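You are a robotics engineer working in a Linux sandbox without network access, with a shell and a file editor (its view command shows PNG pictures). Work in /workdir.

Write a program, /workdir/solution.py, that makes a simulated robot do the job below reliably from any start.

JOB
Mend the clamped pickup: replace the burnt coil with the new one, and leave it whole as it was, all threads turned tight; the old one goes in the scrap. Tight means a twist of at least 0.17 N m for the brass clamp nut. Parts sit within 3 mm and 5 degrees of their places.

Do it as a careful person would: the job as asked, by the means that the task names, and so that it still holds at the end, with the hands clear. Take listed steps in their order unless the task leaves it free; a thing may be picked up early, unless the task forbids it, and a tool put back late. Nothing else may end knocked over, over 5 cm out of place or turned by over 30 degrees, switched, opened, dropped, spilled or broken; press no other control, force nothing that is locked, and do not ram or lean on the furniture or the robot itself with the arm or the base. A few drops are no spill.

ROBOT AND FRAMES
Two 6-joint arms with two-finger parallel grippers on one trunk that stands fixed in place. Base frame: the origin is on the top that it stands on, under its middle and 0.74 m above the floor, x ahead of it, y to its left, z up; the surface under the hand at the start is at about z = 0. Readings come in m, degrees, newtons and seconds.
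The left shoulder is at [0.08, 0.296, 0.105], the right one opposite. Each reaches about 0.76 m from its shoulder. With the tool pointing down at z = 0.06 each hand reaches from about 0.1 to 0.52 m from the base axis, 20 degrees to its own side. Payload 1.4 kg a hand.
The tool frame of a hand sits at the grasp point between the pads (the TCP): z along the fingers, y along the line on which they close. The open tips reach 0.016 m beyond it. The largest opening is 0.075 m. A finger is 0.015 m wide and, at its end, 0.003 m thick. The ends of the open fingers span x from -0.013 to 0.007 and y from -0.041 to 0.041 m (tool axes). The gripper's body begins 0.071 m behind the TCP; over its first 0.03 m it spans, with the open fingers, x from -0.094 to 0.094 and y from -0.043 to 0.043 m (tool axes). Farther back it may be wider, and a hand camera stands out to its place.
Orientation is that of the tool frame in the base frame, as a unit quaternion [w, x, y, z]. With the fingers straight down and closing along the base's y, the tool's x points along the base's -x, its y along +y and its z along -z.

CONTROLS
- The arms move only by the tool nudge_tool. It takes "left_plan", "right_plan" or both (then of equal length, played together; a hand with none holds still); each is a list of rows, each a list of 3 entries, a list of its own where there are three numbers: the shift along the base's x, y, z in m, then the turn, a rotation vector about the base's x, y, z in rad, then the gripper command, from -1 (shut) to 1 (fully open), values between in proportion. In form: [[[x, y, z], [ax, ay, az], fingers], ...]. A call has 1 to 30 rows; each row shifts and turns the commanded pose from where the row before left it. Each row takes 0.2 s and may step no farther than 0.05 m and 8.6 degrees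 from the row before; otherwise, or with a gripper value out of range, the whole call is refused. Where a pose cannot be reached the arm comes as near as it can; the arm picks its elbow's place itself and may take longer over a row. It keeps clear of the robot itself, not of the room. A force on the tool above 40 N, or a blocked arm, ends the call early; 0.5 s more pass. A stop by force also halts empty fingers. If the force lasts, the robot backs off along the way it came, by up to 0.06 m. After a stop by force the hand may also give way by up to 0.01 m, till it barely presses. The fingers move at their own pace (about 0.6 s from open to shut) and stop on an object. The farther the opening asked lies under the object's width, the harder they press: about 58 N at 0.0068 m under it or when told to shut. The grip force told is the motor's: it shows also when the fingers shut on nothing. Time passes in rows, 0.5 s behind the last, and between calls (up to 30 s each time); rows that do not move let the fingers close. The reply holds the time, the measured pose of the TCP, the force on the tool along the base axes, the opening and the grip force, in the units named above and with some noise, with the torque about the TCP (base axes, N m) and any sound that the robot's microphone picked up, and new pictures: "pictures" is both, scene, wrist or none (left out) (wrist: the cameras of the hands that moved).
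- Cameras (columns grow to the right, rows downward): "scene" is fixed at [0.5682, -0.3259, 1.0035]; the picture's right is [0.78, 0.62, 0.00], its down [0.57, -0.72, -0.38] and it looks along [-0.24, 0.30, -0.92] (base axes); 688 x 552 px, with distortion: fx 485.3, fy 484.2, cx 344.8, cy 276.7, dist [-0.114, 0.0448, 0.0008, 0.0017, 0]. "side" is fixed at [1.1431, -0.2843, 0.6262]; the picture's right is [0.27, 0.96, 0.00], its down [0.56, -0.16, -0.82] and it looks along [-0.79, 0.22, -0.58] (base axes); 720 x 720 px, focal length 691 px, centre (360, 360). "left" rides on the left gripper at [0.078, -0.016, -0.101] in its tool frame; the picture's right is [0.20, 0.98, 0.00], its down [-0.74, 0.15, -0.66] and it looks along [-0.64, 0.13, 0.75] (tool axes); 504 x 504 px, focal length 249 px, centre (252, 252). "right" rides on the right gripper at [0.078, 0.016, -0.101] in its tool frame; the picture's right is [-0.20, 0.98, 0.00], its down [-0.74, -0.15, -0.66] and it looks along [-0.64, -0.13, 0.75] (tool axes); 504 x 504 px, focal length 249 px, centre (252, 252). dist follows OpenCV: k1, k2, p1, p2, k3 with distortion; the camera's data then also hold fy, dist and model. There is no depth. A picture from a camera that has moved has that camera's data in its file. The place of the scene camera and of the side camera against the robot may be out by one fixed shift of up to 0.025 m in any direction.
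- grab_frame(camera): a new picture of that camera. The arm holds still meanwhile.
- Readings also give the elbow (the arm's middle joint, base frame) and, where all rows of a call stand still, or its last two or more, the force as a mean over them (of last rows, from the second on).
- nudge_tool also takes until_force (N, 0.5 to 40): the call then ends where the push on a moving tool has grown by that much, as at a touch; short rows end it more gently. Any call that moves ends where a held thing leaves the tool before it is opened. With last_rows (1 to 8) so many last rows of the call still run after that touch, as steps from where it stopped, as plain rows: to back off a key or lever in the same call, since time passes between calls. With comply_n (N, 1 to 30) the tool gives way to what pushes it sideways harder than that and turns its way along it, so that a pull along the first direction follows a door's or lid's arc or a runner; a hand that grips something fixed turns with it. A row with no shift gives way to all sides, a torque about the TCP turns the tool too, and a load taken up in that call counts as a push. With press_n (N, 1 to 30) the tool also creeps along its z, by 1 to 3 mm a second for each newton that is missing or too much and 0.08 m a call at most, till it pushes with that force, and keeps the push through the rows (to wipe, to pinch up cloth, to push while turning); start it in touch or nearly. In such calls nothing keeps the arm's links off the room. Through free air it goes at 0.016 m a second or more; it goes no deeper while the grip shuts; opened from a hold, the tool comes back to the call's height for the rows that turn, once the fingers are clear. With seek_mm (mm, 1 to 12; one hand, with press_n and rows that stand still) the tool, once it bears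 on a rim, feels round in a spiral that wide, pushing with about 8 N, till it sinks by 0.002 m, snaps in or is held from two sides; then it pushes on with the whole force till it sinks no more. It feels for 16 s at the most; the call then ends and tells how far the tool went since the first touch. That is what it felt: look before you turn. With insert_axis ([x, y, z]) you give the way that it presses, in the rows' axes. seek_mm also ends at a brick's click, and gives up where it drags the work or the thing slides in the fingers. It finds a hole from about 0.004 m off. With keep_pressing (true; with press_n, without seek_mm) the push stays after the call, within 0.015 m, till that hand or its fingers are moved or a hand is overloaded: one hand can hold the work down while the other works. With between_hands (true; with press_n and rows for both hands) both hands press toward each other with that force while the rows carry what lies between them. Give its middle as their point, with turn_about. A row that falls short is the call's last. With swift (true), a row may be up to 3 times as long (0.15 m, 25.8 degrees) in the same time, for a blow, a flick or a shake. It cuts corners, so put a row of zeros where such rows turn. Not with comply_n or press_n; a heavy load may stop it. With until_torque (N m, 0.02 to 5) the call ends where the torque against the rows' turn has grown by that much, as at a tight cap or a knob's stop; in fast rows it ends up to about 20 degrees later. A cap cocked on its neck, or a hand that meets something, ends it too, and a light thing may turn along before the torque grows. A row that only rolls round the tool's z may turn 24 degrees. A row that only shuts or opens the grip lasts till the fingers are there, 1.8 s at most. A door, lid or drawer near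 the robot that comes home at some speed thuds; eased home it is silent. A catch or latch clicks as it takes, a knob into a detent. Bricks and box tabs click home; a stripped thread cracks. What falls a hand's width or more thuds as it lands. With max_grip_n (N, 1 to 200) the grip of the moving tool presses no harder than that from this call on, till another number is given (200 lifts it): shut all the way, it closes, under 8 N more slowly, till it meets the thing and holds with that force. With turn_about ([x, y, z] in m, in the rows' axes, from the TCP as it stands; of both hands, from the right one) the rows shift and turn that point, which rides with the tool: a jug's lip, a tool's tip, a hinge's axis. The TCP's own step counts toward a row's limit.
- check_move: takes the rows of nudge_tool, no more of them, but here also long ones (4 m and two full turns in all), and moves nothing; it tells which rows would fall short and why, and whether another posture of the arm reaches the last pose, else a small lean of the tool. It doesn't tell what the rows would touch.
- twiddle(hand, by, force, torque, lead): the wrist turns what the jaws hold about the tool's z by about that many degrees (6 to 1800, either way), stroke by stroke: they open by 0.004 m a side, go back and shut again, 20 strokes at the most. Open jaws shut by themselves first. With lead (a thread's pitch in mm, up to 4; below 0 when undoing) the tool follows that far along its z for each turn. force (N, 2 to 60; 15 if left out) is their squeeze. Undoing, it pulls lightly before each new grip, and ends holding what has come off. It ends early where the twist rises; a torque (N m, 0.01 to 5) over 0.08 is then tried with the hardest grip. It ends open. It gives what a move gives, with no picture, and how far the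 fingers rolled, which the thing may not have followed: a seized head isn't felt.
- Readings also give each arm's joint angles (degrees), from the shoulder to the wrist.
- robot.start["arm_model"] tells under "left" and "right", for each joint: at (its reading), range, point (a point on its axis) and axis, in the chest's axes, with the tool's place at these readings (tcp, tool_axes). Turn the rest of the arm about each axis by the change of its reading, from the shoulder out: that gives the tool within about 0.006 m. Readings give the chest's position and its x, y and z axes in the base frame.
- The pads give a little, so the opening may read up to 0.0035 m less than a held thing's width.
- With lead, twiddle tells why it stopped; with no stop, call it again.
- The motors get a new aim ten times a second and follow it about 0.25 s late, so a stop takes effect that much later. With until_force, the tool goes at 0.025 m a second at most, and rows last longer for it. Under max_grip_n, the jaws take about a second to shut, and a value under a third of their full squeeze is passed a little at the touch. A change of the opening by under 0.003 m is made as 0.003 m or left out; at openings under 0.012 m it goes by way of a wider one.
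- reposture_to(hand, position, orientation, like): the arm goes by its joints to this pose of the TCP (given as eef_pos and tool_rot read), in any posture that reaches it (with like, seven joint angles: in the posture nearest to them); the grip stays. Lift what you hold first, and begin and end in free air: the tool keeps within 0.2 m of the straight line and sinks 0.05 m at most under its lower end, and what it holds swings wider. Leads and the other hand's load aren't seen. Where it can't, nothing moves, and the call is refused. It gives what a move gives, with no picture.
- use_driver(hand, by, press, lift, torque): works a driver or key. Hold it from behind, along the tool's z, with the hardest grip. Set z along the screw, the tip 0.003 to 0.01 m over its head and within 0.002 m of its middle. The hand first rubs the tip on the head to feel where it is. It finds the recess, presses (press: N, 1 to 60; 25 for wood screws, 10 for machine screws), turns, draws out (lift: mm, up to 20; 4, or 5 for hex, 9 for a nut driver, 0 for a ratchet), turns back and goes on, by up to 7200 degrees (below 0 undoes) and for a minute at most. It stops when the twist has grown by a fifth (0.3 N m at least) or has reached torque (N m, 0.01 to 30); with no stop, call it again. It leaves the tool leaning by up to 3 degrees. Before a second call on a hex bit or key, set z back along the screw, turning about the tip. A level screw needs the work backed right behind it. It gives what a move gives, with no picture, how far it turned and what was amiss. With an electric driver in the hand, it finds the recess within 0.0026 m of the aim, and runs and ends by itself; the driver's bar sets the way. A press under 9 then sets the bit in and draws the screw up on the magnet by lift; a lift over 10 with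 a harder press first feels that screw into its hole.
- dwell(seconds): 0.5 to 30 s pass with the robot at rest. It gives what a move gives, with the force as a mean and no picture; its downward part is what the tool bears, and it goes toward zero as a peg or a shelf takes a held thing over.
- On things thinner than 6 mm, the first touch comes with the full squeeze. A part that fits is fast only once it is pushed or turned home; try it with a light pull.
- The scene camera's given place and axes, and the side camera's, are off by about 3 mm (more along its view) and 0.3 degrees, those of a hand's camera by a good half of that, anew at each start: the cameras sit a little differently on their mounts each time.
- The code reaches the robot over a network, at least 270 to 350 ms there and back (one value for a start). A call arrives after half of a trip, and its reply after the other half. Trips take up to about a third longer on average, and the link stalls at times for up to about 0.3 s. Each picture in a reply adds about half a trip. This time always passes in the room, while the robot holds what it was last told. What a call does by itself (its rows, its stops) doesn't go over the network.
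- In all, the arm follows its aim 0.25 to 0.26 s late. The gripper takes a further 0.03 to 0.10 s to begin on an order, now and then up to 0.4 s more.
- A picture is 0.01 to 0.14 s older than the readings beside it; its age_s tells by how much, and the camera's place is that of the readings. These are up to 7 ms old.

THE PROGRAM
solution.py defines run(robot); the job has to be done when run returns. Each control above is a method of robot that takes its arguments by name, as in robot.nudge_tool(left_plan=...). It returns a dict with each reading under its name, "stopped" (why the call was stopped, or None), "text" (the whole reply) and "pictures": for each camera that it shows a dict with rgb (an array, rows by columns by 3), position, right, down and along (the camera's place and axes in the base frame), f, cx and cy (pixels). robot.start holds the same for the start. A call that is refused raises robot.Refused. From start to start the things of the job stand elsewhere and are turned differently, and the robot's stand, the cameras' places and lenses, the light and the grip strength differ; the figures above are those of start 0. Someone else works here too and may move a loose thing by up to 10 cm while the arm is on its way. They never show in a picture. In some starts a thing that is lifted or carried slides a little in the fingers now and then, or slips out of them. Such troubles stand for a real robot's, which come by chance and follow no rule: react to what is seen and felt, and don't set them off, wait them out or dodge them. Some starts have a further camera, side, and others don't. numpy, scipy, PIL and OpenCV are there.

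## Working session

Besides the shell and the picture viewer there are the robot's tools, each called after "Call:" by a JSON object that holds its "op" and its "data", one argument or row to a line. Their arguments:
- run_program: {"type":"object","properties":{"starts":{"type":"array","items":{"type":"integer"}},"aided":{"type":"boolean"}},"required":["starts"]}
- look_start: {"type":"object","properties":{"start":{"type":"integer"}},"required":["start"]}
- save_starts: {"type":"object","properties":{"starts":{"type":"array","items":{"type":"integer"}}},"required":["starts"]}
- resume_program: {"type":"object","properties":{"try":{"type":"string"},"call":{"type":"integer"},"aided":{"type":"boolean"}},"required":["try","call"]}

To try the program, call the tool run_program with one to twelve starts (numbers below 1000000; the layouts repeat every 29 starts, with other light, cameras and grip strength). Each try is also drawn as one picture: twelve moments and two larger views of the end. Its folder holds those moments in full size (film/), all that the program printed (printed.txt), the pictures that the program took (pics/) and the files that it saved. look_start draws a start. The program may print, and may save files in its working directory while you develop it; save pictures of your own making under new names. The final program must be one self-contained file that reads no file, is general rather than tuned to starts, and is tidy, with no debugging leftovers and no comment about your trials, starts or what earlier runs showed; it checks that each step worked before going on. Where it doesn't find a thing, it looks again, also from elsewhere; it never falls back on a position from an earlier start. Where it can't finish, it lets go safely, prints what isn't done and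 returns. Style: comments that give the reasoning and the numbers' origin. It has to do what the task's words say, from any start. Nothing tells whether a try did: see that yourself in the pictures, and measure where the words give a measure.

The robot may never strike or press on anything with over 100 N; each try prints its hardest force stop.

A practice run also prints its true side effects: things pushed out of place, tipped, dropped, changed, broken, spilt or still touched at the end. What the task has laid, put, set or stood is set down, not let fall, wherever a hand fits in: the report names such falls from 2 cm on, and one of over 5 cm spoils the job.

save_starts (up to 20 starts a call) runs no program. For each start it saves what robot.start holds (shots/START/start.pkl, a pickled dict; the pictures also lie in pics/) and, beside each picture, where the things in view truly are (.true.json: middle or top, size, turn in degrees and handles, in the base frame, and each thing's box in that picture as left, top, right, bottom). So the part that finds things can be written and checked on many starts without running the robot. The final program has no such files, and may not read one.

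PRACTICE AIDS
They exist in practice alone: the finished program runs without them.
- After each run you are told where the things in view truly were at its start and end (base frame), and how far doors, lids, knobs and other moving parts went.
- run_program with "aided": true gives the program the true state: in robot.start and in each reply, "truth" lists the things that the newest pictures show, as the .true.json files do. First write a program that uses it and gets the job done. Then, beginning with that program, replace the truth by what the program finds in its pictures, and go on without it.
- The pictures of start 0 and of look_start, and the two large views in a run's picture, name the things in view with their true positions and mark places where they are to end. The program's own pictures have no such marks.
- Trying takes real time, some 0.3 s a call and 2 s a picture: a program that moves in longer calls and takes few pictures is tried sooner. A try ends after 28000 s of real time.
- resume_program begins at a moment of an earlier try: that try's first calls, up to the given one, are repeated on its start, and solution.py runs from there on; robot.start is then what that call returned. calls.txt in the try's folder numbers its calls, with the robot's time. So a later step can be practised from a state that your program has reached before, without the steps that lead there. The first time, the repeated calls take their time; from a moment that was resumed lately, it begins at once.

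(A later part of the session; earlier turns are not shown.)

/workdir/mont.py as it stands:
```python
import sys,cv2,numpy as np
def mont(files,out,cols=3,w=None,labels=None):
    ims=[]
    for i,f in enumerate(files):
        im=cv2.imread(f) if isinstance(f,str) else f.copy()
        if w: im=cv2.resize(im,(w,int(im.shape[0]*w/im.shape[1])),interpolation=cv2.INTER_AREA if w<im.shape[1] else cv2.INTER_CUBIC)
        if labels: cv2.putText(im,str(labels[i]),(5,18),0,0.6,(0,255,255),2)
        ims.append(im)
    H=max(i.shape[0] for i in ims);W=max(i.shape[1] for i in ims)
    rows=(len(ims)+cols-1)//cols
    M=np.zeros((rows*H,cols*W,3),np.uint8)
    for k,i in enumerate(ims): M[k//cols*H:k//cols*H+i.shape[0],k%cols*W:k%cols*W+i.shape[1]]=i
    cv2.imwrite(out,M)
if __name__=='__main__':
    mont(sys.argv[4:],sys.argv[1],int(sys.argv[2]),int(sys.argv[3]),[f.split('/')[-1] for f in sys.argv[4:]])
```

```bash
cd /workdir; awk '/=== state 582/{f=1} f' runs/015_start2/log.txt | grep -v "settle\|travel\|see jig" | cut -c1-215 | sed -e 's/ j7=/ j/' | head -150
```

```text
=== state 582 down clamp nut
   [585] fitted clamp nut 0.90 at [262.2 166.   54. ] yaw 61.6 tilt 0.2 rel [-62.   -0.2  54.    0.1   0.    0. ]
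      rise 1.0002703319655777
[589] shut<grip_nut<draw_up t=1229.1 l p=[271.7 155.9  76.8] F=[-2.3, 0.6, 0.2] M=[-0.08, -0.15, 0.03] w=0.0232 j99.6
[590] sweep<draw_up<tighten t=1235.9 l p=[270.8 155.5  73.7] F=[3.4, -1.6, 8.6] M=[0.03, 0.03, 0.1] w=0.0223 j-1.7
[591] open<draw_up<tighten t=1237.9 l p=[270.6 155.   74.1] F=[-0.5, 0.1, 0.8] M=[0.03, -0.03, 0.0] w=0.0465 j-1.6
[592] draw_up<tighten<run t=1239.2 l p=[269.6 156.3  98.4] F=[2.6, -1.5, 0.7] M=[-0.02, -0.02, 0.06] w=0.0465 j-2.0
   [596] fitted clamp nut 0.77 at [320.1 274.4  52. ] yaw 61.7 tilt 0.5 rel [62.  -0.1 53.3  0.  -0.  -0. ]
      rise 0.2582345018626586
[601] shut<grip_nut<draw_up t=1255.3 l p=[333.5 270.6  75.3] F=[-0.5, -0.6, -0.1] M=[-0.02, 0.0, -0.02] w=0.0237 j100.6
[602] sweep<draw_up<tighten t=1262.2 l p=[331.6 269.9  71.9] F=[1.5, -1.3, 2.5] M=[0.31, -0.01, 0.04] w=0.0237 j-1.4
[603] open<draw_up<tighten t=1263.7 l p=[331.1 270.1  71.4] F=[0.8, 0.1, 1.1] M=[0.01, 0.05, 0.02] w=0.0467 j-2.0
[604] draw_up<tighten<run t=1264.9 l p=[331.1 270.5  95.1] F=[1.7, -0.8, -1.9] M=[0.01, -0.05, 0.02] w=0.0467 j-2.2
   [607] fitted clamp nut 0.93 at [261.6 164.8  53.6] yaw 61.5 tilt 0.3 rel [-62.   -0.1  53.8   0.    0.    0. ]
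      rise 0.8352841959532176
[610] shut<grip_nut<draw_up t=1274.8 l p=[271.1 154.1  76.5] F=[-0.3, 2.6, -0.1] M=[-0.24, -0.16, -0.02] w=0.0237 j99.8
[611] sweep<draw_up<tighten t=1283.2 l p=[268.7 155.4  73.1] F=[-0.4, 0.2, 3.2] M=[0.21, -0.09, 0.01] w=0.0237 j-1.3
[612] open<draw_up<tighten t=1284.9 l p=[268.4 155.5  72.9] F=[1.2, -0.1, 0.3] M=[-0.01, -0.02, 0.02] w=0.0467 j-1.3
[613] draw_up<tighten<run t=1286.2 l p=[268.2 155.9  95.4] F=[-1.9, 1.3, -2.1] M=[-0.05, -0.01, 0.04] w=0.0467 j-1.4
   [617] fitted clamp nut 0.82 at [320.2 275.5  52.2] yaw 62.1 tilt 0.5 rel [62.2 -0.2 53.2  0.1  0.  -0. ]
      rise 0.15756220856419367
[622] shut<grip_nut<draw_up t=1302.3 l p=[333.4 270.5  75.5] F=[-2.3, 0.9, -0.6] M=[0.0, -0.12, -0.02] w=0.0223 j100.0
[623] sweep<draw_up<tighten t=1309.5 l p=[332.1 269.2  72.3] F=[1.3, 0.0, 3.5] M=[0.18, 0.05, 0.08] w=0.0223 j-1.6
[624] open<draw_up<tighten t=1311.0 l p=[331.  270.   71.3] F=[-2.0, 0.8, -1.2] M=[-0.03, -0.02, 0.0] w=0.0462 j-2.0
[625] draw_up<tighten<run t=1312.2 l p=[329.4 269.8  95.4] F=[1.0, 1.1, -1.7] M=[-0.01, 0.0, -0.03] w=0.0462 j-2.0
   [628] fitted clamp nut 0.92 at [261.9 165.1  53.2] yaw 61.7 tilt 0.4 rel [-62.   -0.1  53.7   0.    0.   -0. ]
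      rise 0.6657056689191171
[633] shut<grip_nut<draw_up t=1324.4 l p=[271.5 155.   76.3] F=[-2.0, 0.1, 0.2] M=[-0.16, -0.11, 0.06] w=0.0225 j99.9
[634] sweep<draw_up<tighten t=1331.3 l p=[269.3 155.9  73.1] F=[1.6, -1.3, 3.5] M=[0.03, 0.04, 0.06] w=0.0223 j-1.1
[635] open<draw_up<tighten t=1332.7 l p=[269.3 156.   72.5] F=[0.9, 0.1, 0.4] M=[0.0, 0.0, 0.04] w=0.0462 j-1.7
[636] draw_up<tighten<run t=1334.0 l p=[268.7 155.6  97. ] F=[1.0, 0.1, -1.1] M=[-0.05, 0.0, 0.0] w=0.0462 j-1.7
   [640] fitted clamp nut 0.85 at [320.3 275.4  52.4] yaw 62.1 tilt 0.1 rel [62.1 -0.1 53.6  0.   0.  -0. ]
      rise 0.6211505311725096
[643] shut<grip_nut<draw_up t=1347.6 l p=[333.5 270.7  75.4] F=[-3.7, -0.4, 0.4] M=[0.0, -0.38, 0.03] w=0.0237 j100.4
[644] sweep<draw_up<tighten t=1354.4 l p=[332.5 269.5  71.8] F=[0.0, -0.6, 3.2] M=[0.14, 0.12, 0.03] w=0.0237 j-1.0
[645] open<draw_up<tighten t=1355.9 l p=[331.1 270.3  70.7] F=[0.1, 0.0, 0.2] M=[-0.01, 0.01, -0.02] w=0.0467 j-1.8
[646] draw_up<tighten<run t=1357.1 l p=[330.3 270.3  94.6] F=[-0.9, -0.7, -1.9] M=[-0.01, -0.03, 0.03] w=0.0467 j-1.8
   [649] fitted clamp nut 0.91 at [262.6 164.3  53.7] yaw 61.8 tilt 0.4 rel [-62.2   0.4  53.4  -0.   -0.    0. ]
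      rise 0.35522673425682216
[654] shut<grip_nut<draw_up t=1369.3 l p=[271.4 154.3  77.3] F=[0.0, 0.2, 0.0] M=[-0.11, 0.15, -0.02] w=0.0237 j99.9
[655] sweep<draw_up<tighten t=1378.8 l p=[268.7 155.6  73.8] F=[2.7, -0.7, 2.8] M=[-0.08, 0.21, -0.04] w=0.0237 j8.9 stopped in row 27 (left hand): the torque grew by the amount asked; the commanded pose is now th
[656] sweep<draw_up<tighten t=1380.1 l p=[268.8 155.4  73.7] F=[-3.0, 2.5, 0.0] M=[-0.1, -0.08, 0.17] w=0.0237 j7.8
[657] sweep<draw_up<tighten t=1381.4 l p=[268.8 155.5  73.7] F=[-2.5, 1.7, 1.1] M=[0.07, -0.07, 0.19] w=0.0237 j5.6
[658] sweep<draw_up<tighten t=1382.6 l p=[269.  155.4  73.6] F=[-3.0, 1.7, 0.9] M=[-0.03, -0.08, 0.16] w=0.0237 j3.0
[659] sweep<draw_up<tighten t=1383.9 l p=[268.8 155.2  73.8] F=[2.7, -1.1, 2.1] M=[0.07, 0.06, 0.18] w=0.0237 j0.3
[660] sweep<draw_up<tighten t=1385.3 l p=[269.6 154.9  73.8] F=[-3.2, 1.6, -0.1] M=[-0.02, -0.04, 0.03] w=0.0235 j-2.7
[661] open<draw_up<tighten t=1386.8 l p=[269.6 154.7  73.9] F=[-1.9, 1.4, -1.3] M=[0.01, 0.07, 0.03] w=0.0465 j-3.1
[662] draw_up<tighten<run t=1388.0 l p=[270.7 155.3  98.1] F=[-0.2, 0.3, -0.7] M=[-0.02, -0.01, 0.06] w=0.0465 j-3.5
   [666] fitted clamp nut 0.89 at [321.9 274.2  53.4] yaw 61.9 tilt 0.6 rel [61.8  0.2 53.9  0.  -0.   0. ]
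      rise 0.8577176820863606
[669] shut<grip_nut<draw_up t=1401.7 l p=[333.9 270.4  75.9] F=[-1.7, 0.3, 0.6] M=[0.15, 0.07, 0.05] w=0.0223 j100.0
[670] sweep<draw_up<tighten t=1409.8 l p=[331.4 269.5  72.5] F=[-0.9, -0.3, 3.9] M=[0.14, -0.01, 0.06] w=0.0223 j-1.4
[671] open<draw_up<tighten t=1411.2 l p=[333.4 270.3  71.6] F=[-1.7, 0.9, 0.2] M=[-0.01, 0.05, 0.05] w=0.0462 j-2.1
[672] draw_up<tighten<run t=1412.5 l p=[334.8 269.6  94.9] F=[0.3, 0.9, -1.9] M=[0.02, 0.0, 0.01] w=0.0462 j-2.1
   [675] fitted clamp nut 0.91 at [262.3 164.1  53.5] yaw 61.8 tilt 0.2 rel [-62.1   0.2  53.1  -0.   -0.    0. ]
      rise 0.14921914895028865
[680] shut<grip_nut<draw_up t=1424.6 l p=[271.9 154.8  76. ] F=[-1.3, 0.9, -0.3] M=[-0.17, -0.31, 0.05] w=0.0232 j100.0
[681] sweep<draw_up<tighten t=1426.0 l p=[271.4 154.4  75.8] F=[1.0, -0.5, 2.6] M=[-0.03, -0.15, 0.0] w=0.023 j96.3 stopped in row 3 (left hand): the torque grew by the amount asked; the commanded pose is now the 
[682] sweep<draw_up<tighten t=1427.2 l p=[272.  154.8  75.9] F=[-1.5, -0.3, -0.4] M=[0.04, 0.1, 0.2] w=0.023 j95.3
[683] sweep<draw_up<tighten t=1428.5 l p=[271.9 154.4  75.9] F=[-3.6, 0.6, 0.9] M=[-0.21, -0.25, 0.3] w=0.023 j92.3
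[684] twist<draw_up<tighten t=1429.6 l p=[271.9 154.4  75.9] F=[-3.6, -0.2, 0.1] M=[-0.23, -0.21, 0.31] w=0.023 j92.1
[685] twist<draw_up<tighten t=1430.6 l p=[271.9 154.4  75.9] F=[-3.9, 0.7, 0.3] M=[-0.23, -0.23, 0.3] w=0.023 j92.0
[686] twist<draw_up<tighten t=1431.6 l p=[271.9 154.4  75.9] F=[-3.1, 0.0, 0.7] M=[-0.24, -0.24, 0.22] w=0.023 j91.9
[687] sweep<draw_up<tighten t=1432.9 l p=[271.8 155.1  75.8] F=[-1.7, -1.2, -0.3] M=[-0.14, -0.23, 0.39] w=0.023 j89.0
[688] twist<draw_up<tighten t=1433.9 l p=[271.8 155.2  75.8] F=[-3.2, -0.8, -0.3] M=[-0.19, -0.26, 0.3] w=0.023 j88.9
[689] twist<draw_up<tighten t=1435.0 l p=[271.8 155.3  75.8] F=[-2.7, -0.4, 0.7] M=[-0.15, -0.24, 0.27] w=0.023 j88.7
[690] twist<draw_up<tighten t=1436.1 l p=[271.7 155.3  75.8] F=[-2.8, -0.3, 0.5] M=[-0.11, -0.17, 0.23] w=0.023 j88.6
[691] sweep<draw_up<tighten t=1437.3 l p=[271.6 155.1  75.7] F=[-2.1, -0.3, 0.1] M=[-0.17, -0.26, 0.33] w=0.023 j86.1
[692] twist<draw_up<tighten t=1438.4 l p=[271.6 155.1  75.7] F=[-2.4, 0.0, -0.1] M=[-0.2, -0.19, 0.28] w=0.023 j86.0
[693] twist<draw_up<tighten t=1439.5 l p=[271.5 155.1  75.7] F=[-1.5, 0.2, 0.0] M=[-0.17, -0.23, 0.24] w=0.023 j85.9
[694] twist<draw_up<tighten t=1440.6 l p=[271.5 155.1  75.7] F=[-2.5, 0.8, -0.9] M=[-0.14, -0.2, 0.2] w=0.023 j85.8
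[695] sweep<draw_up<tighten t=1441.8 l p=[270.7 154.4  75.7] F=[-0.6, 0.8, -0.8] M=[-0.2, -0.25, 0.35] w=0.023 j83.5
[696] twist<draw_up<tighten t=1442.8 l p=[270.7 154.5  75.7] F=[-1.4, 0.6, -0.2] M=[-0.21, -0.2, 0.33] w=0.023 j83.4
[697] twist<draw_up<tighten t=1443.9 l p=[270.7 154.5  75.7] F=[-2.3, 0.7, -0.2] M=[-0.22, -0.2, 0.26] w=0.023 j83.2
[698] twist<draw_up<tighten t=1445.0 l p=[270.6 154.5  75.7] F=[-1.8, 0.9, -0.8] M=[-0.18, -0.17, 0.31] w=0.023 j83.1
[699] sweep<draw_up<tighten t=1446.2 l p=[270.4 154.2  75.7] F=[1.4, -0.1, 0.0] M=[-0.29, -0.22, 0.35] w=0.023 j80.9
[700] twist<draw_up<tighten t=1447.2 l p=[270.3 154.3  75.7] F=[-0.2, 0.2, -0.2] M=[-0.2, -0.18, 0.33] w=0.023 j80.8
[701] twist<draw_up<tighten t=1448.3 l p=[270.3 154.3  75.7] F=[0.3, 0.9, -0.1] M=[-0.36, -0.19, 0.3] w=0.023 j80.6
[702] twist<draw_up<tighten t=1449.3 l p=[270.3 154.3  75.7] F=[0.1, 1.1, -0.3] M=[-0.3, -0.22, 0.21] w=0.023 j80.5
[703] sweep<draw_up<tighten t=1450.6 l p=[270.1 155.3  75.1] F=[-3.2, -0.4, -0.4] M=[-0.21, -0.29, 0.39] w=0.023 j77.9
[704] twist<draw_up<tighten t=1451.7 l p=[270.1 155.3  75.1] F=[-2.8, 0.3, 0.7] M=[-0.19, -0.22, 0.36] w=0.023 j77.7
[705] twist<draw_up<tighten t=1452.8 l p=[270.  155.3  75.1] F=[-3.2, 1.4, 0.1] M=[-0.22, -0.29, 0.31] w=0.023 j77.5
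[706] twist<draw_up<tighten t=1453.8 l p=[270.  155.3  75.1] F=[-2.3, 0.1, -0.4] M=[-0.24, -0.23, 0.28] w=0.023 j77.4
[707] sweep<draw_up<tighten t=1455.0 l p=[269.9 154.9  75.2] F=[-3.5, 1.7, 0.1] M=[-0.27, -0.15, 0.42] w=0.023 j75.1
[708] twist<draw_up<tighten t=1456.1 l p=[269.8 155.   75.2] F=[-3.6, 2.0, -0.2] M=[-0.27, -0.16, 0.38] w=0.023 j75.0
[709] twist<draw_up<tighten t=1457.1 l p=[269.8 155.   75.1] F=[-3.4, 1.8, -0.1] M=[-0.26, -0.16, 0.32] w=0.023 j74.8
[710] twist<draw_up<tighten t=1458.2 l p=[269.8 155.   75.1] F=[-3.2, 1.2, 0.7] M=[-0.27, -0.16, 0.31] w=0.023 j74.7
[711] sweep<draw_up<tighten t=1459.5 l p=[269.6 155.1  74.9] F=[-1.4, 1.6, 0.9] M=[0.07, 0.01, 0.41] w=0.023 j72.8
[712] twist<draw_up<tighten t=1460.5 l p=[269.6 155.2  74.9] F=[-1.3, 0.7, -0.7] M=[0.02, 0.07, 0.35] w=0.023 j72.6
[713] twist<draw_up<tighten t=1461.6 l p=[269.6 155.2  74.9] F=[-1.3, 1.0, 0.2] M=[0.06, 0.0, 0.34] w=0.023 j72.5
[714] twist<draw_up<tighten t=1462.6 l p=[269.6 155.2  74.9] F=[-1.8, 0.9, -0.8] M=[0.04, 0.04, 0.31] w=0.023 j72.3
[715] sweep<draw_up<tighten t=1463.9 l p=[269.6 155.1  75. ] F=[-1.7, 1.5, 1.1] M=[-0.28, -0.21, 0.45] w=0.023 j69.9
[716] twist<draw_up<tighten t=1464.9 l p=[269.6 155.3  74.7] F=[-3.1, 0.6, 0.4] M=[-0.25, -0.21, 0.42] w=0.023 j69.5
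[717] twist<draw_up<tighten t=1466.0 l p=[269.6 155.3  74.7] F=[-4.4, 0.9, -0.4] M=[-0.25, -0.25, 0.4] w=0.023 j69.3
[718] twist<draw_up<tighten t=1467.0 l p=[269.4 155.2  74.9] F=[-2.7, 1.5, -0.4] M=[-0.27, -0.2, 0.33] w=0.023 j69.2
[719] open<draw_up<tighten t=1468.5 l p=[270.4 155.   75.7] F=[-0.6, 0.2, -0.5] M=[0.03, 0.0, 0.03] w=0.046 j67.8
[720] draw_up<tighten<run t=1469.7 l p=[272.7 153.8  99.8] F=[0.1, 0.2, -1.7] M=[-0.05, 0.0, 0.0] w=0.046 j67.5
   [723] fitted clamp nut 0.94 at [322.  274.2  53.3] yaw 61.3 tilt 0.3 rel [61.9  0.1 54.3  0.  -0.  -0. ]
      rise 1.2859934146883383
[726] shut<grip_nut<draw_up t=1478.3 l p=[334.3 269.7  75.4] F=[-2.3, -0.1, 0.3] M=[0.04, -0.29, 0.02] w=0.0237 j100.2
[727] sweep<draw_up<tighten t=1485.7 l p=[332.2 269.3  73.1] F=[1.1, 1.1, 0.8] M=[-0.08, -0.17, -0.03] w=0.0237 j34.3 stopped in row 19 (left hand): the torque grew by the amount asked; the commanded pose is now t
[728] sweep<draw_up<tighten t=1487.0 l p=[332.4 269.3  73.4] F=[2.0, -0.9, -0.5] M=[0.07, 0.22, 0.12] w=0.0237 j33.2
[729] sweep<draw_up<tighten t=1488.2 l p=[332.4 269.7  73. ] F=[-1.6, -1.5, 0.2] M=[0.1, 0.16, 0.13] w=0.0237 j30.9
[730] sweep<draw_up<tighten t=1489.5 l p=[332.4 269.8  72.9] F=[-3.0, -0.6, 0.7] M=[0.11, 0.19, 0.18] w=0.0237 j28.1
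[731] sweep<draw_up<tighten t=1490.8 l p=[332.7 269.8  72.8] F=[-3.9, -1.1, 0.0] M=[0.09, 0.07, 0.18] w=0.0237 j25.3
[732] sweep<draw_up<tighten t=1492.0 l p=[332.9 269.7  73. ] F=[-2.3, -1.6, -0.4] M=[0.11, 0.06, 0.13] w=0.0235 j22.4
[733] sweep<draw_up<tighten t=1493.3 l p=[333.4 269.9  72.9] F=[-2.4, 0.1, -0.8] M=[0.12, 0.06, 0.05] w=0.023 j19.5
[734] sweep<draw_up<tighten t=1494.5 l p=[333.5 269.8  72.7] F=[-1.1, 0.1, 0.3] M=[0.14, 0.13, -0.03] w=0.0228 j16.7
[735] sweep<draw_up<tighten t=1495.8 l p=[334.  270.3  72.6] F=[-1.2, 0.0, -0.2] M=[0.18, 0.15, 0.01] w=0.0223 j14.0
[736] sweep<draw_up<tighten t=1497.1 l p=[334.3 269.3  72.6] F=[-3.1, 0.7, -0.3] M=[-0.02, 0.1, 0.15] w=0.0223 j12.5
[737] sweep<draw_up<tighten t=1498.3 l p=[334.3 269.3  72.6] F=[-2.0, -1.1, -0.6] M=[0.09, 0.09, 0.21] w=0.0223 j10.0
[738] sweep<draw_up<tighten t=1499.6 l p=[334.4 269.2  72.6] F=[-0.7, -0.7, -1.0] M=[0.25, 0.02, 0.2] w=0.0221 j7.5
[739] sweep<draw_up<tighten t=1500.8 l p=[334.4 269.2  72.6] F=[-2.8, -1.7, 0.6] M=[0.33, 0.0, 0.22] w=0.0221 j5.1
[740] sweep<draw_up<tighten t=1502.1 l p=[334.3 268.9  72.8] F=[-0.4, -0.7, 0.2] M=[0.3, -0.06, 0.24] w=0.0221 j2.4
[741] sweep<draw_up<tighten t=1503.3 l p=[334.2 268.9  72.8] F=[0.2, -1.7, 0.1] M=[0.32, -0.07, 0.23] w=0.0221 j0.0
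[742] sweep<draw_up<tighten t=1504.6 l p=[334.2 268.6  72.8] F=[2.1, -0.3, 1.5] M=[0.07, 0.09, 0.2] w=0.0221 j-3.0
[743] open<draw_up<tighten t=1506.0 l p=[334.4 269.4  72.8] F=[1.7, 0.6, 0.7] M=[0.02, -0.03, 0.02] w=0.046 j-4.0
[744] draw_up<tighten<run t=1507.3 l p=[333.5 270.6  96.9] F=[-0.1, -0.4, -0.4] M=[-0.03, 0.0, -0.02] w=0.046 j-4.4
   [747] fitted clamp nut 0.91 at [261.8 165.1  53.3] yaw 60.7 tilt 0.2 rel [-62.2   0.4  53.6  -0.   -0.    0. ]
      rise 0.6448511940966573
[751] shut<grip_nut<draw_up t=1518.2 l p=[271.3 155.7  75.9] F=[1.5, -2.1, 1.3] M=[0.12, -0.05, 0.06] w=0.0239 j99.7
[752] sweep<draw_up<tighten t=1519.4 l p=[271.  156.   75.9] F=[2.8, -1.1, 1.5] M=[0.04, 0.11, -0.18] w=0.0237 j97.7 stopped in row 2 (left hand): the torque grew by the amount asked; the commanded pose is now the
[753] sweep<draw_up<tighten t=1520.7 l p=[270.8 155.3  75.7] F=[-3.4, 0.4, -0.6] M=[-0.03, -0.34, 0.21] w=0.0237 j97.4
[754] sweep<draw_up<tighten t=1521.9 l p=[270.4 155.4  75.4] F=[0.7, 0.1, 2.0] M=[-0.09, -0.04, 0.25] w=0.0237 j95.1
[755] sweep<draw_up<tighten t=1523.2 l p=[271.  156.2  75.3] F=[-0.8, 0.5, -0.1] M=[-0.04, -0.07, 0.23] w=0.0237 j91.3
[756] sweep<draw_up<tighten t=1524.4 l p=[270.8 156.1  75.4] F=[-0.1, 0.4, -0.3] M=[-0.15, -0.06, 0.14] w=0.0235 j88.1
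[757] sweep<draw_up<tighten t=1525.7 l p=[271.  156.7  75. ] F=[-2.3, 0.6, 0.3] M=[0.02, -0.03, 0.06] w=0.023 j84.6
[758] sweep<draw_up<tighten t=1527.0 l p=[271. 157.  75.] F=[-2.3, 2.1, -0.2] M=[-0.1, 0.02, 0.0] w=0.0228 j81.6
[759] sweep<draw_up<tighten t=1528.2 l p=[271.3 157.2  74.7] F=[-1.8, 3.4, -0.2] M=[-0.18, -0.03, -0.01] w=0.0223 j78.7
[760] sweep<draw_up<tighten t=1529.5 l p=[271.6 157.3  74.6] F=[-2.7, 2.3, -0.7] M=[0.03, -0.08, 0.16] w=0.0223 j76.5
[761] sweep<draw_up<tighten t=1530.7 l p=[271.8 157.4  74.5] F=[-3.7, 2.6, 0.1] M=[-0.06, -0.21, 0.38] w=0.0221 j74.9
[762] twist<draw_up<tighten t=1531.8 l p=[271.8 157.5  74.5] F=[-1.9, 2.2, 0.1] M=[-0.14, -0.06, 0.38] w=0.0221 j74.8
[763] twist<draw_up<tighten t=1532.8 l p=[271.8 157.5  74.5] F=[-2.7, 2.4, -0.5] M=[-0.13, -0.12, 0.37] w=0.0221 j74.7
[764] twist<draw_up<tighten t=1533.8 l p=[271.8 157.5  74.5] F=[-3.1, 3.0, 0.2] M=[-0.29, -0.12, 0.38] w=0.0221 j74.5
[765] open<draw_up<tighten t=1535.3 l p=[272.2 156.6  74.3] F=[-1.3, 0.4, -0.1] M=[0.04, -0.03, 0.01] w=0.046 j73.0
[766] draw_up<tighten<run t=1536.6 l p=[272.6 156.7  99.4] F=[0.2, -0.1, -1.2] M=[0.01, -0.05, 0.03] w=0.046 j72.7
   [769] fitted clamp nut 0.93 at [322.1 273.9  53.3] yaw 61.3 tilt 0.3 rel [61.9  0.  54.3  0.   0.   0. ]
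      rise 1.3461263049838537
[773] shut<grip_nut<draw_up t=1546.2 l p=[334.6 269.3  75.8] F=[0.2, -1.1, 1.5] M=[0.01, 0.01, 0.0] w=0.0237 j100.2
[774] sweep<draw_up<tighten t=1547.4 l p=[334.3 269.   75.7] F=[2.4, -0.4, 3.1] M=[0.08, 0.14, -0.1] w=0.0237 j98.5 stopped in row 2 (left hand): the torque grew by the amount asked; the commanded pose is now the 
[775] sweep<draw_up<tighten t=1548.6 l p=[334.5 269.5  75.6] F=[-4.1, -1.2, 0.7] M=[-0.05, -0.27, 0.18] w=0.0237 j97.5
[776] sweep<draw_up<tighten t=1549.9 l p=[334.4 269.8  75.5] F=[-2.3, -2.3, 0.6] M=[0.09, -0.12, 0.25] w=0.0237 j94.5
[777] sweep<draw_up<tighten t=1551.1 l p=[334.1 268.7  75.5] F=[-1.3, -1.8, 0.7] M=[0.02, 0.16, 0.23] w=0.0237 j92.2
[778] sweep<draw_up<tighten t=1552.4 l p=[333.9 268.4  75.4] F=[0.4, 0.3, 0.1] M=[-0.07, 0.12, 0.22] w=0.0237 j89.2
[779] sweep<draw_up<tighten t=1553.6 l p=[333.8 268.7  75.2] F=[-2.7, -0.6, 0.4] M=[-0.16, 0.0, 0.27] w=0.0237 j86.1
[780] sweep<draw_up<tighten t=1554.9 l p=[333.7 270.1  75.2] F=[-3.4, -1.1, -0.5] M=[0.05, -0.02, 0.23] w=0.0237 j82.5
[781] sweep<draw_up<tighten t=1556.2 l p=[333.6 270.1  75.1] F=[-2.2, -0.7, 0.0] M=[-0.01, -0.02, 0.13] w=0.0235 j79.3
[782] sweep<draw_up<tighten t=1557.4 l p=[333.5 269.9  75. ] F=[-2.5, 0.6, -0.2] M=[-0.03, -0.05, 0.05] w=0.023 j76.2
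[783] sweep<draw_up<tighten t=1558.9 l p=[333.6 270.6  75.1] F=[-2.4, -1.1, -0.3] M=[-0.08, -0.05, 0.02] w=0.0228 j72.8
[784] sweep<draw_up<tighten t=1560.1 l p=[333.6 270.5  74.9] F=[-2.3, 0.7, -0.7] M=[-0.07, 0.04, -0.02] w=0.0223 j70.3
```

```bash
cd /workdir; awk '/=== state 489/{f=1} f' runs/015_start17/log.txt | grep -E "fitted|rise|see jig|stopped" | cut -c1-170 | awk 'NR<=6 || (NR>40 && NR<90)'; ls runs/015_start17/dbg | tail -5
```

```text
   [492] see jig 0.77 at [ 260.  -178.2   -0.6] yaw 157.0 tilt 0.1
   [492] fitted clamp nut 0.88 at [ 203.  -154.1   58.9] yaw 157.0 tilt 0.1 rel [61.9  0.  59.5 -0.   0.   0. ]
   [495] see jig 0.79 at [ 260.3 -178.1   -0.6] yaw 157.0 tilt 0.1
   [495] fitted clamp nut 0.90 at [ 203.2 -154.    58.9] yaw 157.0 tilt 0.2 rel [61.9 -0.  59.5 -0.   0.  -0. ]
      rise 6.485272309991755 5.480515919386455
   [503] see jig 0.80 at [ 261.  -179.5   -0.6] yaw 156.8 tilt 0.1
   [572] see jig 0.68 at [ 262.6 -180.1    0.5] yaw 157.3 tilt 0.3
   [572] fitted clamp nut 0.73 at [ 205.2 -156.4   57.5] yaw 157.3 tilt 0.3 rel [62.1 -0.  57.   0.  -0.  -0. ]
      rise 4.012802441005263 2.479248909359362
[576] sweep<run_down<run t=1260.9 r p=[ 210.6 -153.4   78.9] F=[0.4, 1.3, 2.2] M=[0.06, -0.1, -0.06] w=0.0221 j7=-69.9 stopped in row 5 (right hand): the torque grew by t
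   [579] see jig 0.64 at [ 262.3 -180.4   -0.2] yaw 157.0 tilt 0.3
   [579] fitted clamp nut 0.77 at [ 205.  -156.5   56.7] yaw 157.0 tilt 0.3 rel [62.1 -0.1 56.8  0.   0.   0. ]
      rise 3.84226861056116 2.3937011615822943
[582] sweep<run_down<run t=1269.7 r p=[ 212.  -152.5   78.7] F=[0.4, 0.7, 0.2] M=[0.06, 0.0, 0.02] w=0.0232 j7=-94.8 stopped in row 3 (right hand): the torque grew by the
   [585] see jig 0.63 at [ 262.9 -181.1    0.7] yaw 157.0 tilt 0.5
   [585] fitted clamp nut 0.76 at [ 205.7 -157.2   57.5] yaw 157.0 tilt 0.4 rel [62.  -0.1 56.7  0.   0.  -0. ]
      rise 3.7268851570960924 2.379526202174852
[588] sweep<run_down<run t=1277.9 r p=[ 211.2 -151.8   79. ] F=[-0.3, 1.0, 1.9] M=[0.12, 0.02, -0.06] w=0.0221 j7=-97.2 stopped in row 2 (right hand): the torque grew by 
   [591] see jig 0.70 at [ 262.5 -181.2    0.3] yaw 156.9 tilt 0.4
   [591] fitted clamp nut 0.77 at [ 205.3 -157.2   57. ] yaw 156.9 tilt 0.4 rel [62.  -0.  56.6  0.   0.   0. ]
      rise 3.643690549323918 2.372532713532588
[594] sweep<run_down<run t=1286.3 r p=[ 212.8 -153.2   79.1] F=[0.0, 2.0, 2.0] M=[0.06, 0.05, -0.11] w=0.0221 j7=-96.8 stopped in row 3 (right hand): the torque grew by t
   [597] see jig 0.68 at [ 262.5 -180.6    0.6] yaw 157.2 tilt 0.4
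   [597] fitted clamp nut 0.76 at [ 205.3 -156.9   57.2] yaw 157.2 tilt 0.4 rel [62.  -0.1 56.5  0.   0.  -0. ]
      rise 3.5385568303525075 2.3632290684235295
[600] sweep<run_down<run t=1294.2 r p=[ 210.8 -152.    78.6] F=[1.0, 1.3, 1.4] M=[-0.03, 0.01, -0.12] w=0.0223 j7=-95.7 stopped in row 3 (right hand): the torque grew by 
   [603] see jig 0.66 at [ 262.4 -180.5    0.5] yaw 157.1 tilt 0.4
   [603] fitted clamp nut 0.73 at [ 205.1 -156.8   57. ] yaw 157.1 tilt 0.4 rel [62.  -0.1 56.4  0.   0.  -0. ]
      rise 3.4383752182236065 2.3522984513497325
[607] sweep<run_down<run t=1303.9 r p=[ 212.4 -153.3   78.1] F=[-0.2, 2.9, 2.1] M=[-0.08, 0.03, -0.15] w=0.0223 j7=-93.3 stopped in row 3 (right hand): the torque grew by
   [610] see jig 0.70 at [ 261.9 -180.6    0.3] yaw 157.1 tilt 0.5
   [610] fitted clamp nut 0.84 at [ 204.6 -156.7   56.8] yaw 157.1 tilt 0.4 rel [62.  -0.2 56.5  0.   0.  -0. ]
      rise 3.5012060558660614 2.3338057933942022
[613] sweep<run_down<run t=1312.2 r p=[ 210.5 -152.4   78.7] F=[-0.2, 2.4, 0.9] M=[-0.03, 0.0, -0.09] w=0.0223 j7=-91.5 stopped in row 3 (right hand): the torque grew by 
   [616] see jig 0.71 at [ 261.8 -180.3    0.1] yaw 157.4 tilt 0.5
   [616] fitted clamp nut 0.83 at [ 204.5 -156.8   56.5] yaw 157.4 tilt 0.4 rel [62.  -0.1 56.4  0.   0.  -0. ]
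      rise 3.4085857874635654 2.3106666800223805
[621] sweep<run_down<run t=1322.8 r p=[ 210.  -152.1   78.5] F=[-0.1, 3.4, 2.2] M=[-0.02, 0.01, -0.17] w=0.0223 j7=-88.7 stopped in row 3 (right hand): the torque grew by
   [624] see jig 0.61 at [ 261.8 -180.9   -0.2] yaw 157.1 tilt 0.2
   [624] fitted clamp nut 0.79 at [ 204.6 -157.    56.1] yaw 157.1 tilt 0.2 rel [62.  -0.  56.3  0.   0.1 -0. ]
      rise 3.2897718774087537 2.2805831120739812
[627] sweep<run_down<run t=1331.4 r p=[ 209.2 -151.9   77.4] F=[0.3, 1.4, 1.6] M=[0.06, -0.01, -0.03] w=0.0223 j7=-87.5 stopped in row 3 (right hand): the torque grew by 
   [630] see jig 0.68 at [ 262.3 -181.     0.7] yaw 157.3 tilt 0.4
   [630] fitted clamp nut 0.77 at [ 205.  -157.3   56.9] yaw 157.3 tilt 0.4 rel [62.  -0.1 56.2  0.   0.  -0. ]
      rise 3.213806556239068 2.24716423702881
[633] sweep<run_down<run t=1340.2 r p=[ 210.6 -153.1   77.9] F=[-0.2, 1.9, 0.2] M=[-0.05, -0.1, -0.07] w=0.0223 j7=-87.6 stopped in row 3 (right hand): the torque grew by
   [636] see jig 0.71 at [ 262.1 -180.8    0.5] yaw 157.3 tilt 0.3
   [636] fitted clamp nut 0.80 at [ 204.7 -157.1   56.6] yaw 157.3 tilt 0.3 rel [62.1 -0.1 56.1  0.   0.   0. ]
      rise 3.0936093371957405 2.2130480159554877
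[639] sweep<run_down<run t=1348.8 r p=[ 210.  -152.8   78.1] F=[1.3, 2.6, 1.7] M=[0.03, 0.01, -0.11] w=0.0223 j7=-87.3 stopped in row 3 (right hand): the torque grew by t
   [642] see jig 0.70 at [ 261.6 -180.2    0.7] yaw 157.6 tilt 0.4
   [642] fitted clamp nut 0.79 at [ 204.2 -156.8   56.8] yaw 157.6 tilt 0.4 rel [62.  -0.2 56.   0.   0.  -0. ]
      rise 3.0417165009581777 2.178224818939155
[645] sweep<run_down<run t=1357.5 r p=[ 212.7 -155.    79.6] F=[1.9, 0.8, 0.3] M=[-0.12, 0.04, -0.02] w=0.0223 j7=-85.1 stopped in row 4 (right hand): the torque grew by 
   [648] see jig 0.68 at [ 261.8 -180.5    0.7] yaw 157.5 tilt 0.5
0726_see_jig.jpg
0732_fitted_clampnut.jpg
0732_see_jig.jpg
0738_fitted_clampnut.jpg
0738_see_jig.jpg
```

```bash
cd /workdir; awk '/=== state 489/{f=1} f' runs/015_start17/log.txt | grep -E "rise|sweep<run" | cut -c1-150 | head -36; tail -8 runs/015_start17/log.txt | cut -c1-200; python -c "
from mont import mont
mont(['runs/015_start17/dbg/0495_fitted_clampnut.jpg','runs/015_start17/dbg/0579_fitted_clampnut.jpg','runs/015_start17/dbg/0579_see_jig.jpg','runs/015_start17/dbg/0738_fitted_clampnut.jpg'],'v/a.png',2,800)"
```

```text
      rise 6.485272309991755 5.480515919386455
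[500] sweep<run_down<run t=1047.5 r p=[ 207.7 -152.2   79.2] F=[1.2, 0.2, 0.2] M=[0.0, 0.02, 0.01] w=0.0232 j7=97.0
[502] sweep<run_down<run t=1055.5 r p=[ 209.4 -147.9   80.9] F=[0.3, 2.0, 1.5] M=[0.04, -0.01, -0.03] w=0.0463 j7=-97.5
      rise 6.55476321022199 4.869404808275344
[506] sweep<run_down<run t=1066.5 r p=[ 207.7 -151.9   79. ] F=[1.9, 3.4, -0.4] M=[-0.09, 0.06, 0.06] w=0.0225 j7=96.5
[508] sweep<run_down<run t=1074.5 r p=[ 210.6 -150.7   81. ] F=[1.6, 1.8, 1.0] M=[0.02, 0.01, -0.03] w=0.0464 j7=-99.0
      rise 6.482350168498116 4.782350168498116
[512] sweep<run_down<run t=1085.0 r p=[ 207.4 -151.6   78.9] F=[-1.4, 0.3, -0.5] M=[0.03, -0.16, 0.01] w=0.0223 j7=96.4
[514] sweep<run_down<run t=1093.0 r p=[ 210.8 -150.    80.9] F=[1.7, 1.9, 0.4] M=[0.02, 0.0, -0.02] w=0.0464 j7=-98.9
      rise 6.425700664824154 4.725700664824154
[518] sweep<run_down<run t=1104.0 r p=[ 207.3 -151.5   78.7] F=[-2.3, 1.7, 0.4] M=[-0.05, -0.15, 0.1] w=0.0223 j7=96.1
[520] sweep<run_down<run t=1112.0 r p=[ 212.  -151.    81.5] F=[0.2, 1.8, 0.2] M=[-0.03, 0.02, -0.01] w=0.0464 j7=-99.0
      rise 5.889975482026827 4.189975482026827
[525] sweep<run_down<run t=1124.2 r p=[ 207.9 -151.3   78.5] F=[-0.9, 3.6, -0.6] M=[-0.06, -0.04, 0.03] w=0.0225 j7=95.8
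[527] sweep<run_down<run t=1132.2 r p=[ 211.7 -149.3   80.2] F=[0.2, 0.7, 0.4] M=[-0.01, 0.0, -0.01] w=0.0464 j7=-99.1
      rise 5.852080891218608 4.152080891218608
[531] sweep<run_down<run t=1142.9 r p=[ 207.2 -150.8   78.4] F=[-0.7, 2.4, 0.0] M=[0.02, -0.09, 0.02] w=0.0225 j7=95.8
[533] sweep<run_down<run t=1150.9 r p=[ 212.2 -151.9   80.3] F=[-1.7, -0.9, -0.9] M=[0.02, 0.0, -0.03] w=0.0464 j7=-100.0
      rise 5.673115323595365 3.973115323595365
[538] sweep<run_down<run t=1163.1 r p=[ 207.2 -151.4   77.7] F=[1.1, 3.5, 0.3] M=[-0.07, 0.02, 0.08] w=0.0223 j7=95.8
[540] sweep<run_down<run t=1171.1 r p=[ 212.9 -152.7   80.3] F=[-2.2, -1.7, -0.9] M=[0.01, -0.02, -0.05] w=0.0464 j7=-100.1
      rise 5.352638200908519 3.6526382009085188
[545] sweep<run_down<run t=1183.0 r p=[ 207.2 -150.9   77.9] F=[0.2, 3.7, -0.5] M=[0.06, -0.04, 0.05] w=0.0225 j7=95.7
[547] sweep<run_down<run t=1191.0 r p=[ 211.2 -152.3   79.8] F=[1.0, 0.4, 0.4] M=[-0.02, -0.02, -0.02] w=0.0464 j7=-99.5
      rise 4.829105058141256 3.129105058141256
[551] sweep<run_down<run t=1201.7 r p=[ 207.  -150.8   77.2] F=[-2.8, -0.5, -0.2] M=[0.07, -0.12, 0.01] w=0.0225 j7=96.2
[553] sweep<run_down<run t=1209.7 r p=[ 211.9 -150.3   78.8] F=[1.0, 1.2, 0.8] M=[0.05, 0.03, -0.03] w=0.0464 j7=-99.1
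      rise 4.425444634446225 2.7254446344462253
[557] sweep<run_down<run t=1220.7 r p=[ 207.1 -151.    76.9] F=[0.0, 3.7, -0.2] M=[0.02, -0.08, 0.07] w=0.0225 j7=95.6
[559] sweep<run_down<run t=1228.7 r p=[ 212.3 -151.8   78.4] F=[1.0, 1.2, -0.3] M=[-0.01, -0.01, -0.03] w=0.0464 j7=-99.5
      rise 4.334369417681776 2.634369417681776
[563] sweep<run_down<run t=1239.6 r p=[ 206.2 -154.9   76. ] F=[-1.4, -1.1, -0.2] M=[0.03, -0.03, -0.05] w=0.0225 j7=2.9 stopped in row 16 (right hand
[565] sweep<run_down<run t=1245.0 r p=[ 211.7 -151.6   78.7] F=[-1.4, -1.1, -0.4] M=[0.03, -0.05, 0.0] w=0.0464 j7=-99.6
      rise 4.1901758005975305 2.49017580059753
[569] sweep<run_down<run t=1250.2 r p=[ 211.8 -152.1   79.5] F=[0.0, 0.1, 0.9] M=[0.27, -0.07, -0.08] w=0.0238 j7=-95.9 stopped in row 3 (right hand):
[571] sweep<run_down<run t=1252.9 r p=[ 211.7 -151.3   79.3] F=[0.7, 1.7, 0.5] M=[0.02, 0.0, -0.03] w=0.0466 j7=-99.7
   [738] fitted clamp nut 0.80 at [ 203.4 -158.3   55.5] yaw 157.8 tilt 0.8 rel [62.1  0.1 55.5 -0.   0.   0. ]
      rise 2.4849595268309974 1.5762109243999884
[739] settle<grip_nut<run_down t=1491.2 r p=[ 208.7 -153.6   77.4] F=[0.7, -1.3, -0.4] M=[0.06, 0.0, -0.01] w=0.0463 j7=-100.4
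[740] settle<grip_nut<run_down t=1492.4 r p=[ 209.4 -154.4   76.6] F=[0.5, 1.0, 0.3] M=[-0.02, -0.01, 0.04] w=0.0463 j7=-100.0
[741] shut<grip_nut<run_down t=1494.6 r p=[ 210.  -153.5   76.7] F=[-0.8, -1.7, 0.6] M=[0.19, -0.08, 0.01] w=0.0236 j7=-99.7
[742] sweep<run_down<run t=1496.2 r p=[ 207.7 -152.4   76.6] F=[0.7, 0.8, 2.2] M=[0.08, -0.11, -0.06] w=0.0223 j7=-85.6 stopped in row 3 (right hand): the torque grew by the amount asked; the commande
[743] open<run_down<run t=1497.5 r p=[ 207.8 -152.8   76.7] F=[0.0, 2.8, 0.8] M=[-0.01, 0.02, 0.03] w=0.0463 j7=-85.9
[744] sweep<run_down<run t=1499.0 r p=[ 210.5 -153.7   77.3] F=[1.3, 1.9, 0.8] M=[-0.01, -0.04, -0.02] w=0.0463 j7=-99.7
```

View /workdir/v/a.png

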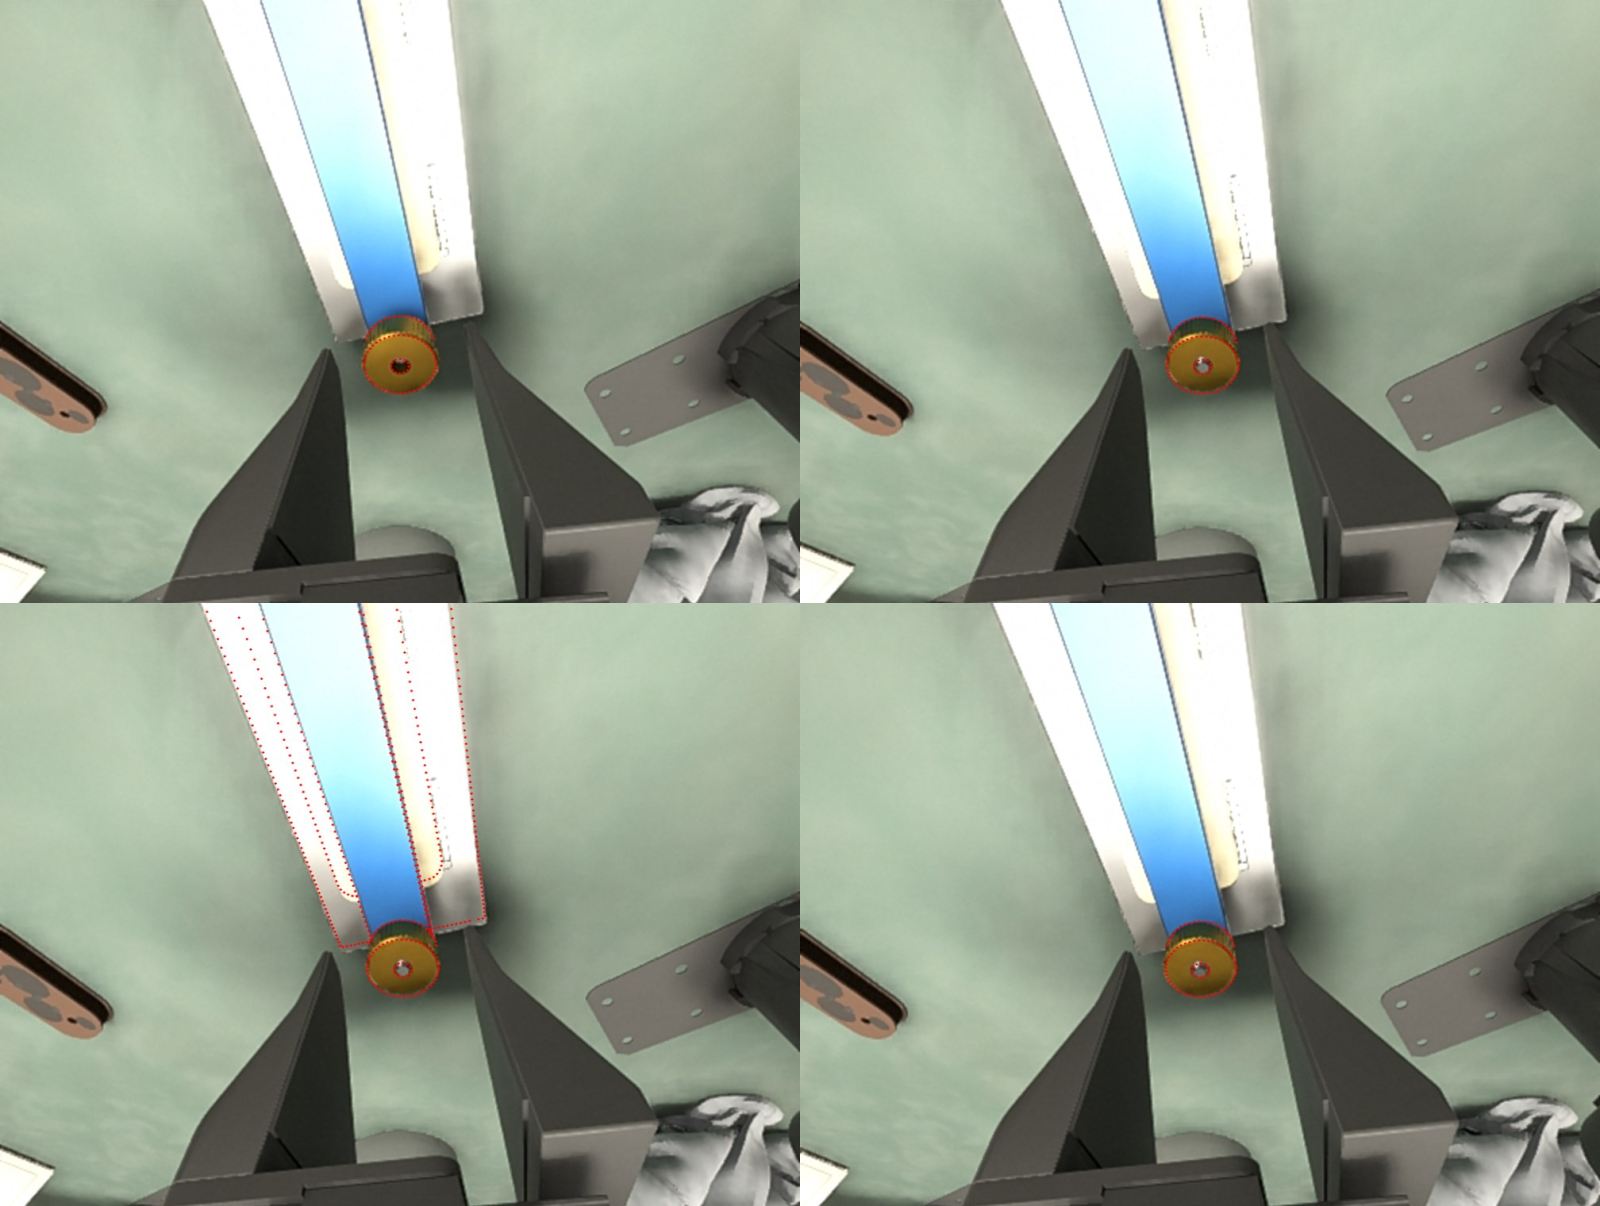

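```bash
cd /workdir; grep -ohE "(sound|heard|crack|thud|click)[^|]{0,80}" runs/*/log.txt runs/*/printed.txt 2>/dev/null | sort | uniq -c | head; awk '/=== state 582/{f=1} f' runs/015_start2/log.txt | grep -v "settle\|travel\|see jig" | cut -c1-130 | sed -n '151,230p' | grep -E "sweep|twist|rise" | awk '{print $1,$2,$(NF-4),$(NF-3),$(NF-2),$(NF-1),$NF}' | tail -32; ls runs/015_start2; cat runs/015_start2/printed.txt | tail -5
```

```text
[785] sweep<draw_up<tighten M=[-0.02, 0.16, 0.13] w=0.0223 j7=68.0
[786] sweep<draw_up<tighten M=[0.0, -0.02, 0.22] w=0.0221 j7=65.8
[787] sweep<draw_up<tighten M=[0.07, 0.06, 0.27] w=0.0221 j7=63.2
[788] sweep<draw_up<tighten M=[0.07, -0.06, 0.35] w=0.0221 j7=60.5
[789] twist<draw_up<tighten M=[0.03, 0.07, 0.25] w=0.0221 j7=60.4
[790] twist<draw_up<tighten M=[0.07, 0.06, 0.25] w=0.0221 j7=60.2
[791] twist<draw_up<tighten M=[0.06, -0.03, 0.23] w=0.0221 j7=60.1
[792] sweep<draw_up<tighten M=[-0.09, 0.05, 0.28] w=0.0221 j7=58.1
[793] sweep<draw_up<tighten M=[0.15, 0.2, 0.31] w=0.0223 j7=55.2
[794] twist<draw_up<tighten M=[0.11, 0.17, 0.26] w=0.0223 j7=55.0
[795] twist<draw_up<tighten M=[0.05, 0.09, 0.28] w=0.0223 j7=54.9
[796] twist<draw_up<tighten M=[0.07, 0.03, 0.3] w=0.0223 j7=54.7
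[797] sweep<draw_up<tighten M=[0.31, 0.07, 0.28] w=0.0223 j7=52.3
[798] sweep<draw_up<tighten M=[-0.06, 0.2, 0.36] w=0.0223 j7=50.2
[799] twist<draw_up<tighten M=[0.07, 0.05, 0.37] w=0.0223 j7=50.0
[800] twist<draw_up<tighten M=[-0.01, -0.04, 0.29] w=0.0223 j7=49.8
[801] twist<draw_up<tighten M=[0.0, 0.05, 0.28] w=0.0223 j7=49.7
[802] sweep<draw_up<tighten M=[0.01, 0.16, 0.37] w=0.0223 j7=47.4
[803] twist<draw_up<tighten M=[0.04, 0.13, 0.3] w=0.0223 j7=47.3
[804] twist<draw_up<tighten M=[0.06, 0.08, 0.27] w=0.0223 j7=47.1
[805] twist<draw_up<tighten M=[0.08, 0.07, 0.32] w=0.0223 j7=47.0
[806] sweep<draw_up<tighten M=[0.02, 0.09, 0.38] w=0.0223 j7=44.7
[807] twist<draw_up<tighten M=[0.0, -0.01, 0.36] w=0.0223 j7=44.6
[808] twist<draw_up<tighten M=[0.03, 0.0, 0.31] w=0.0223 j7=44.4
[809] twist<draw_up<tighten M=[0.0, 0.03, 0.28] w=0.0223 j7=44.3
[810] sweep<draw_up<tighten M=[-0.15, 0.11, 0.43] w=0.0223 j7=42.2
[811] twist<draw_up<tighten M=[-0.1, 0.0, 0.4] w=0.0223 j7=42.0
[812] twist<draw_up<tighten M=[-0.06, 0.05, 0.35] w=0.0223 j7=41.8
[813] twist<draw_up<tighten M=[-0.03, 0.02, 0.34] w=0.0223 j7=41.7
calls.txt
dbg
film
film.png
log.txt
pics
printed.txt
solution.py
state_116.pkl
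state_207.pkl
state_22.pkl
state_224.pkl
state_242.pkl
state_263.pkl
state_285.pkl
state_360.pkl
state_398.pkl
state_441.pkl
state_504.pkl
state_526.pkl
state_582.pkl
state_844.pkl
    return self.take(arm, thing)
           ~~~~~~~~~^^^^^^^^^^^^
  File "/workdir/src/f_job.py", line 277, in take
    raise Mishap(f"the {arm.side} hand cannot get at the {thing.name}")
core.Mishap: the right hand cannot get at the burnt coilawk: cmd. line:1: (FILENAME=- FNR=30) fatal: attempt to access field -2
```

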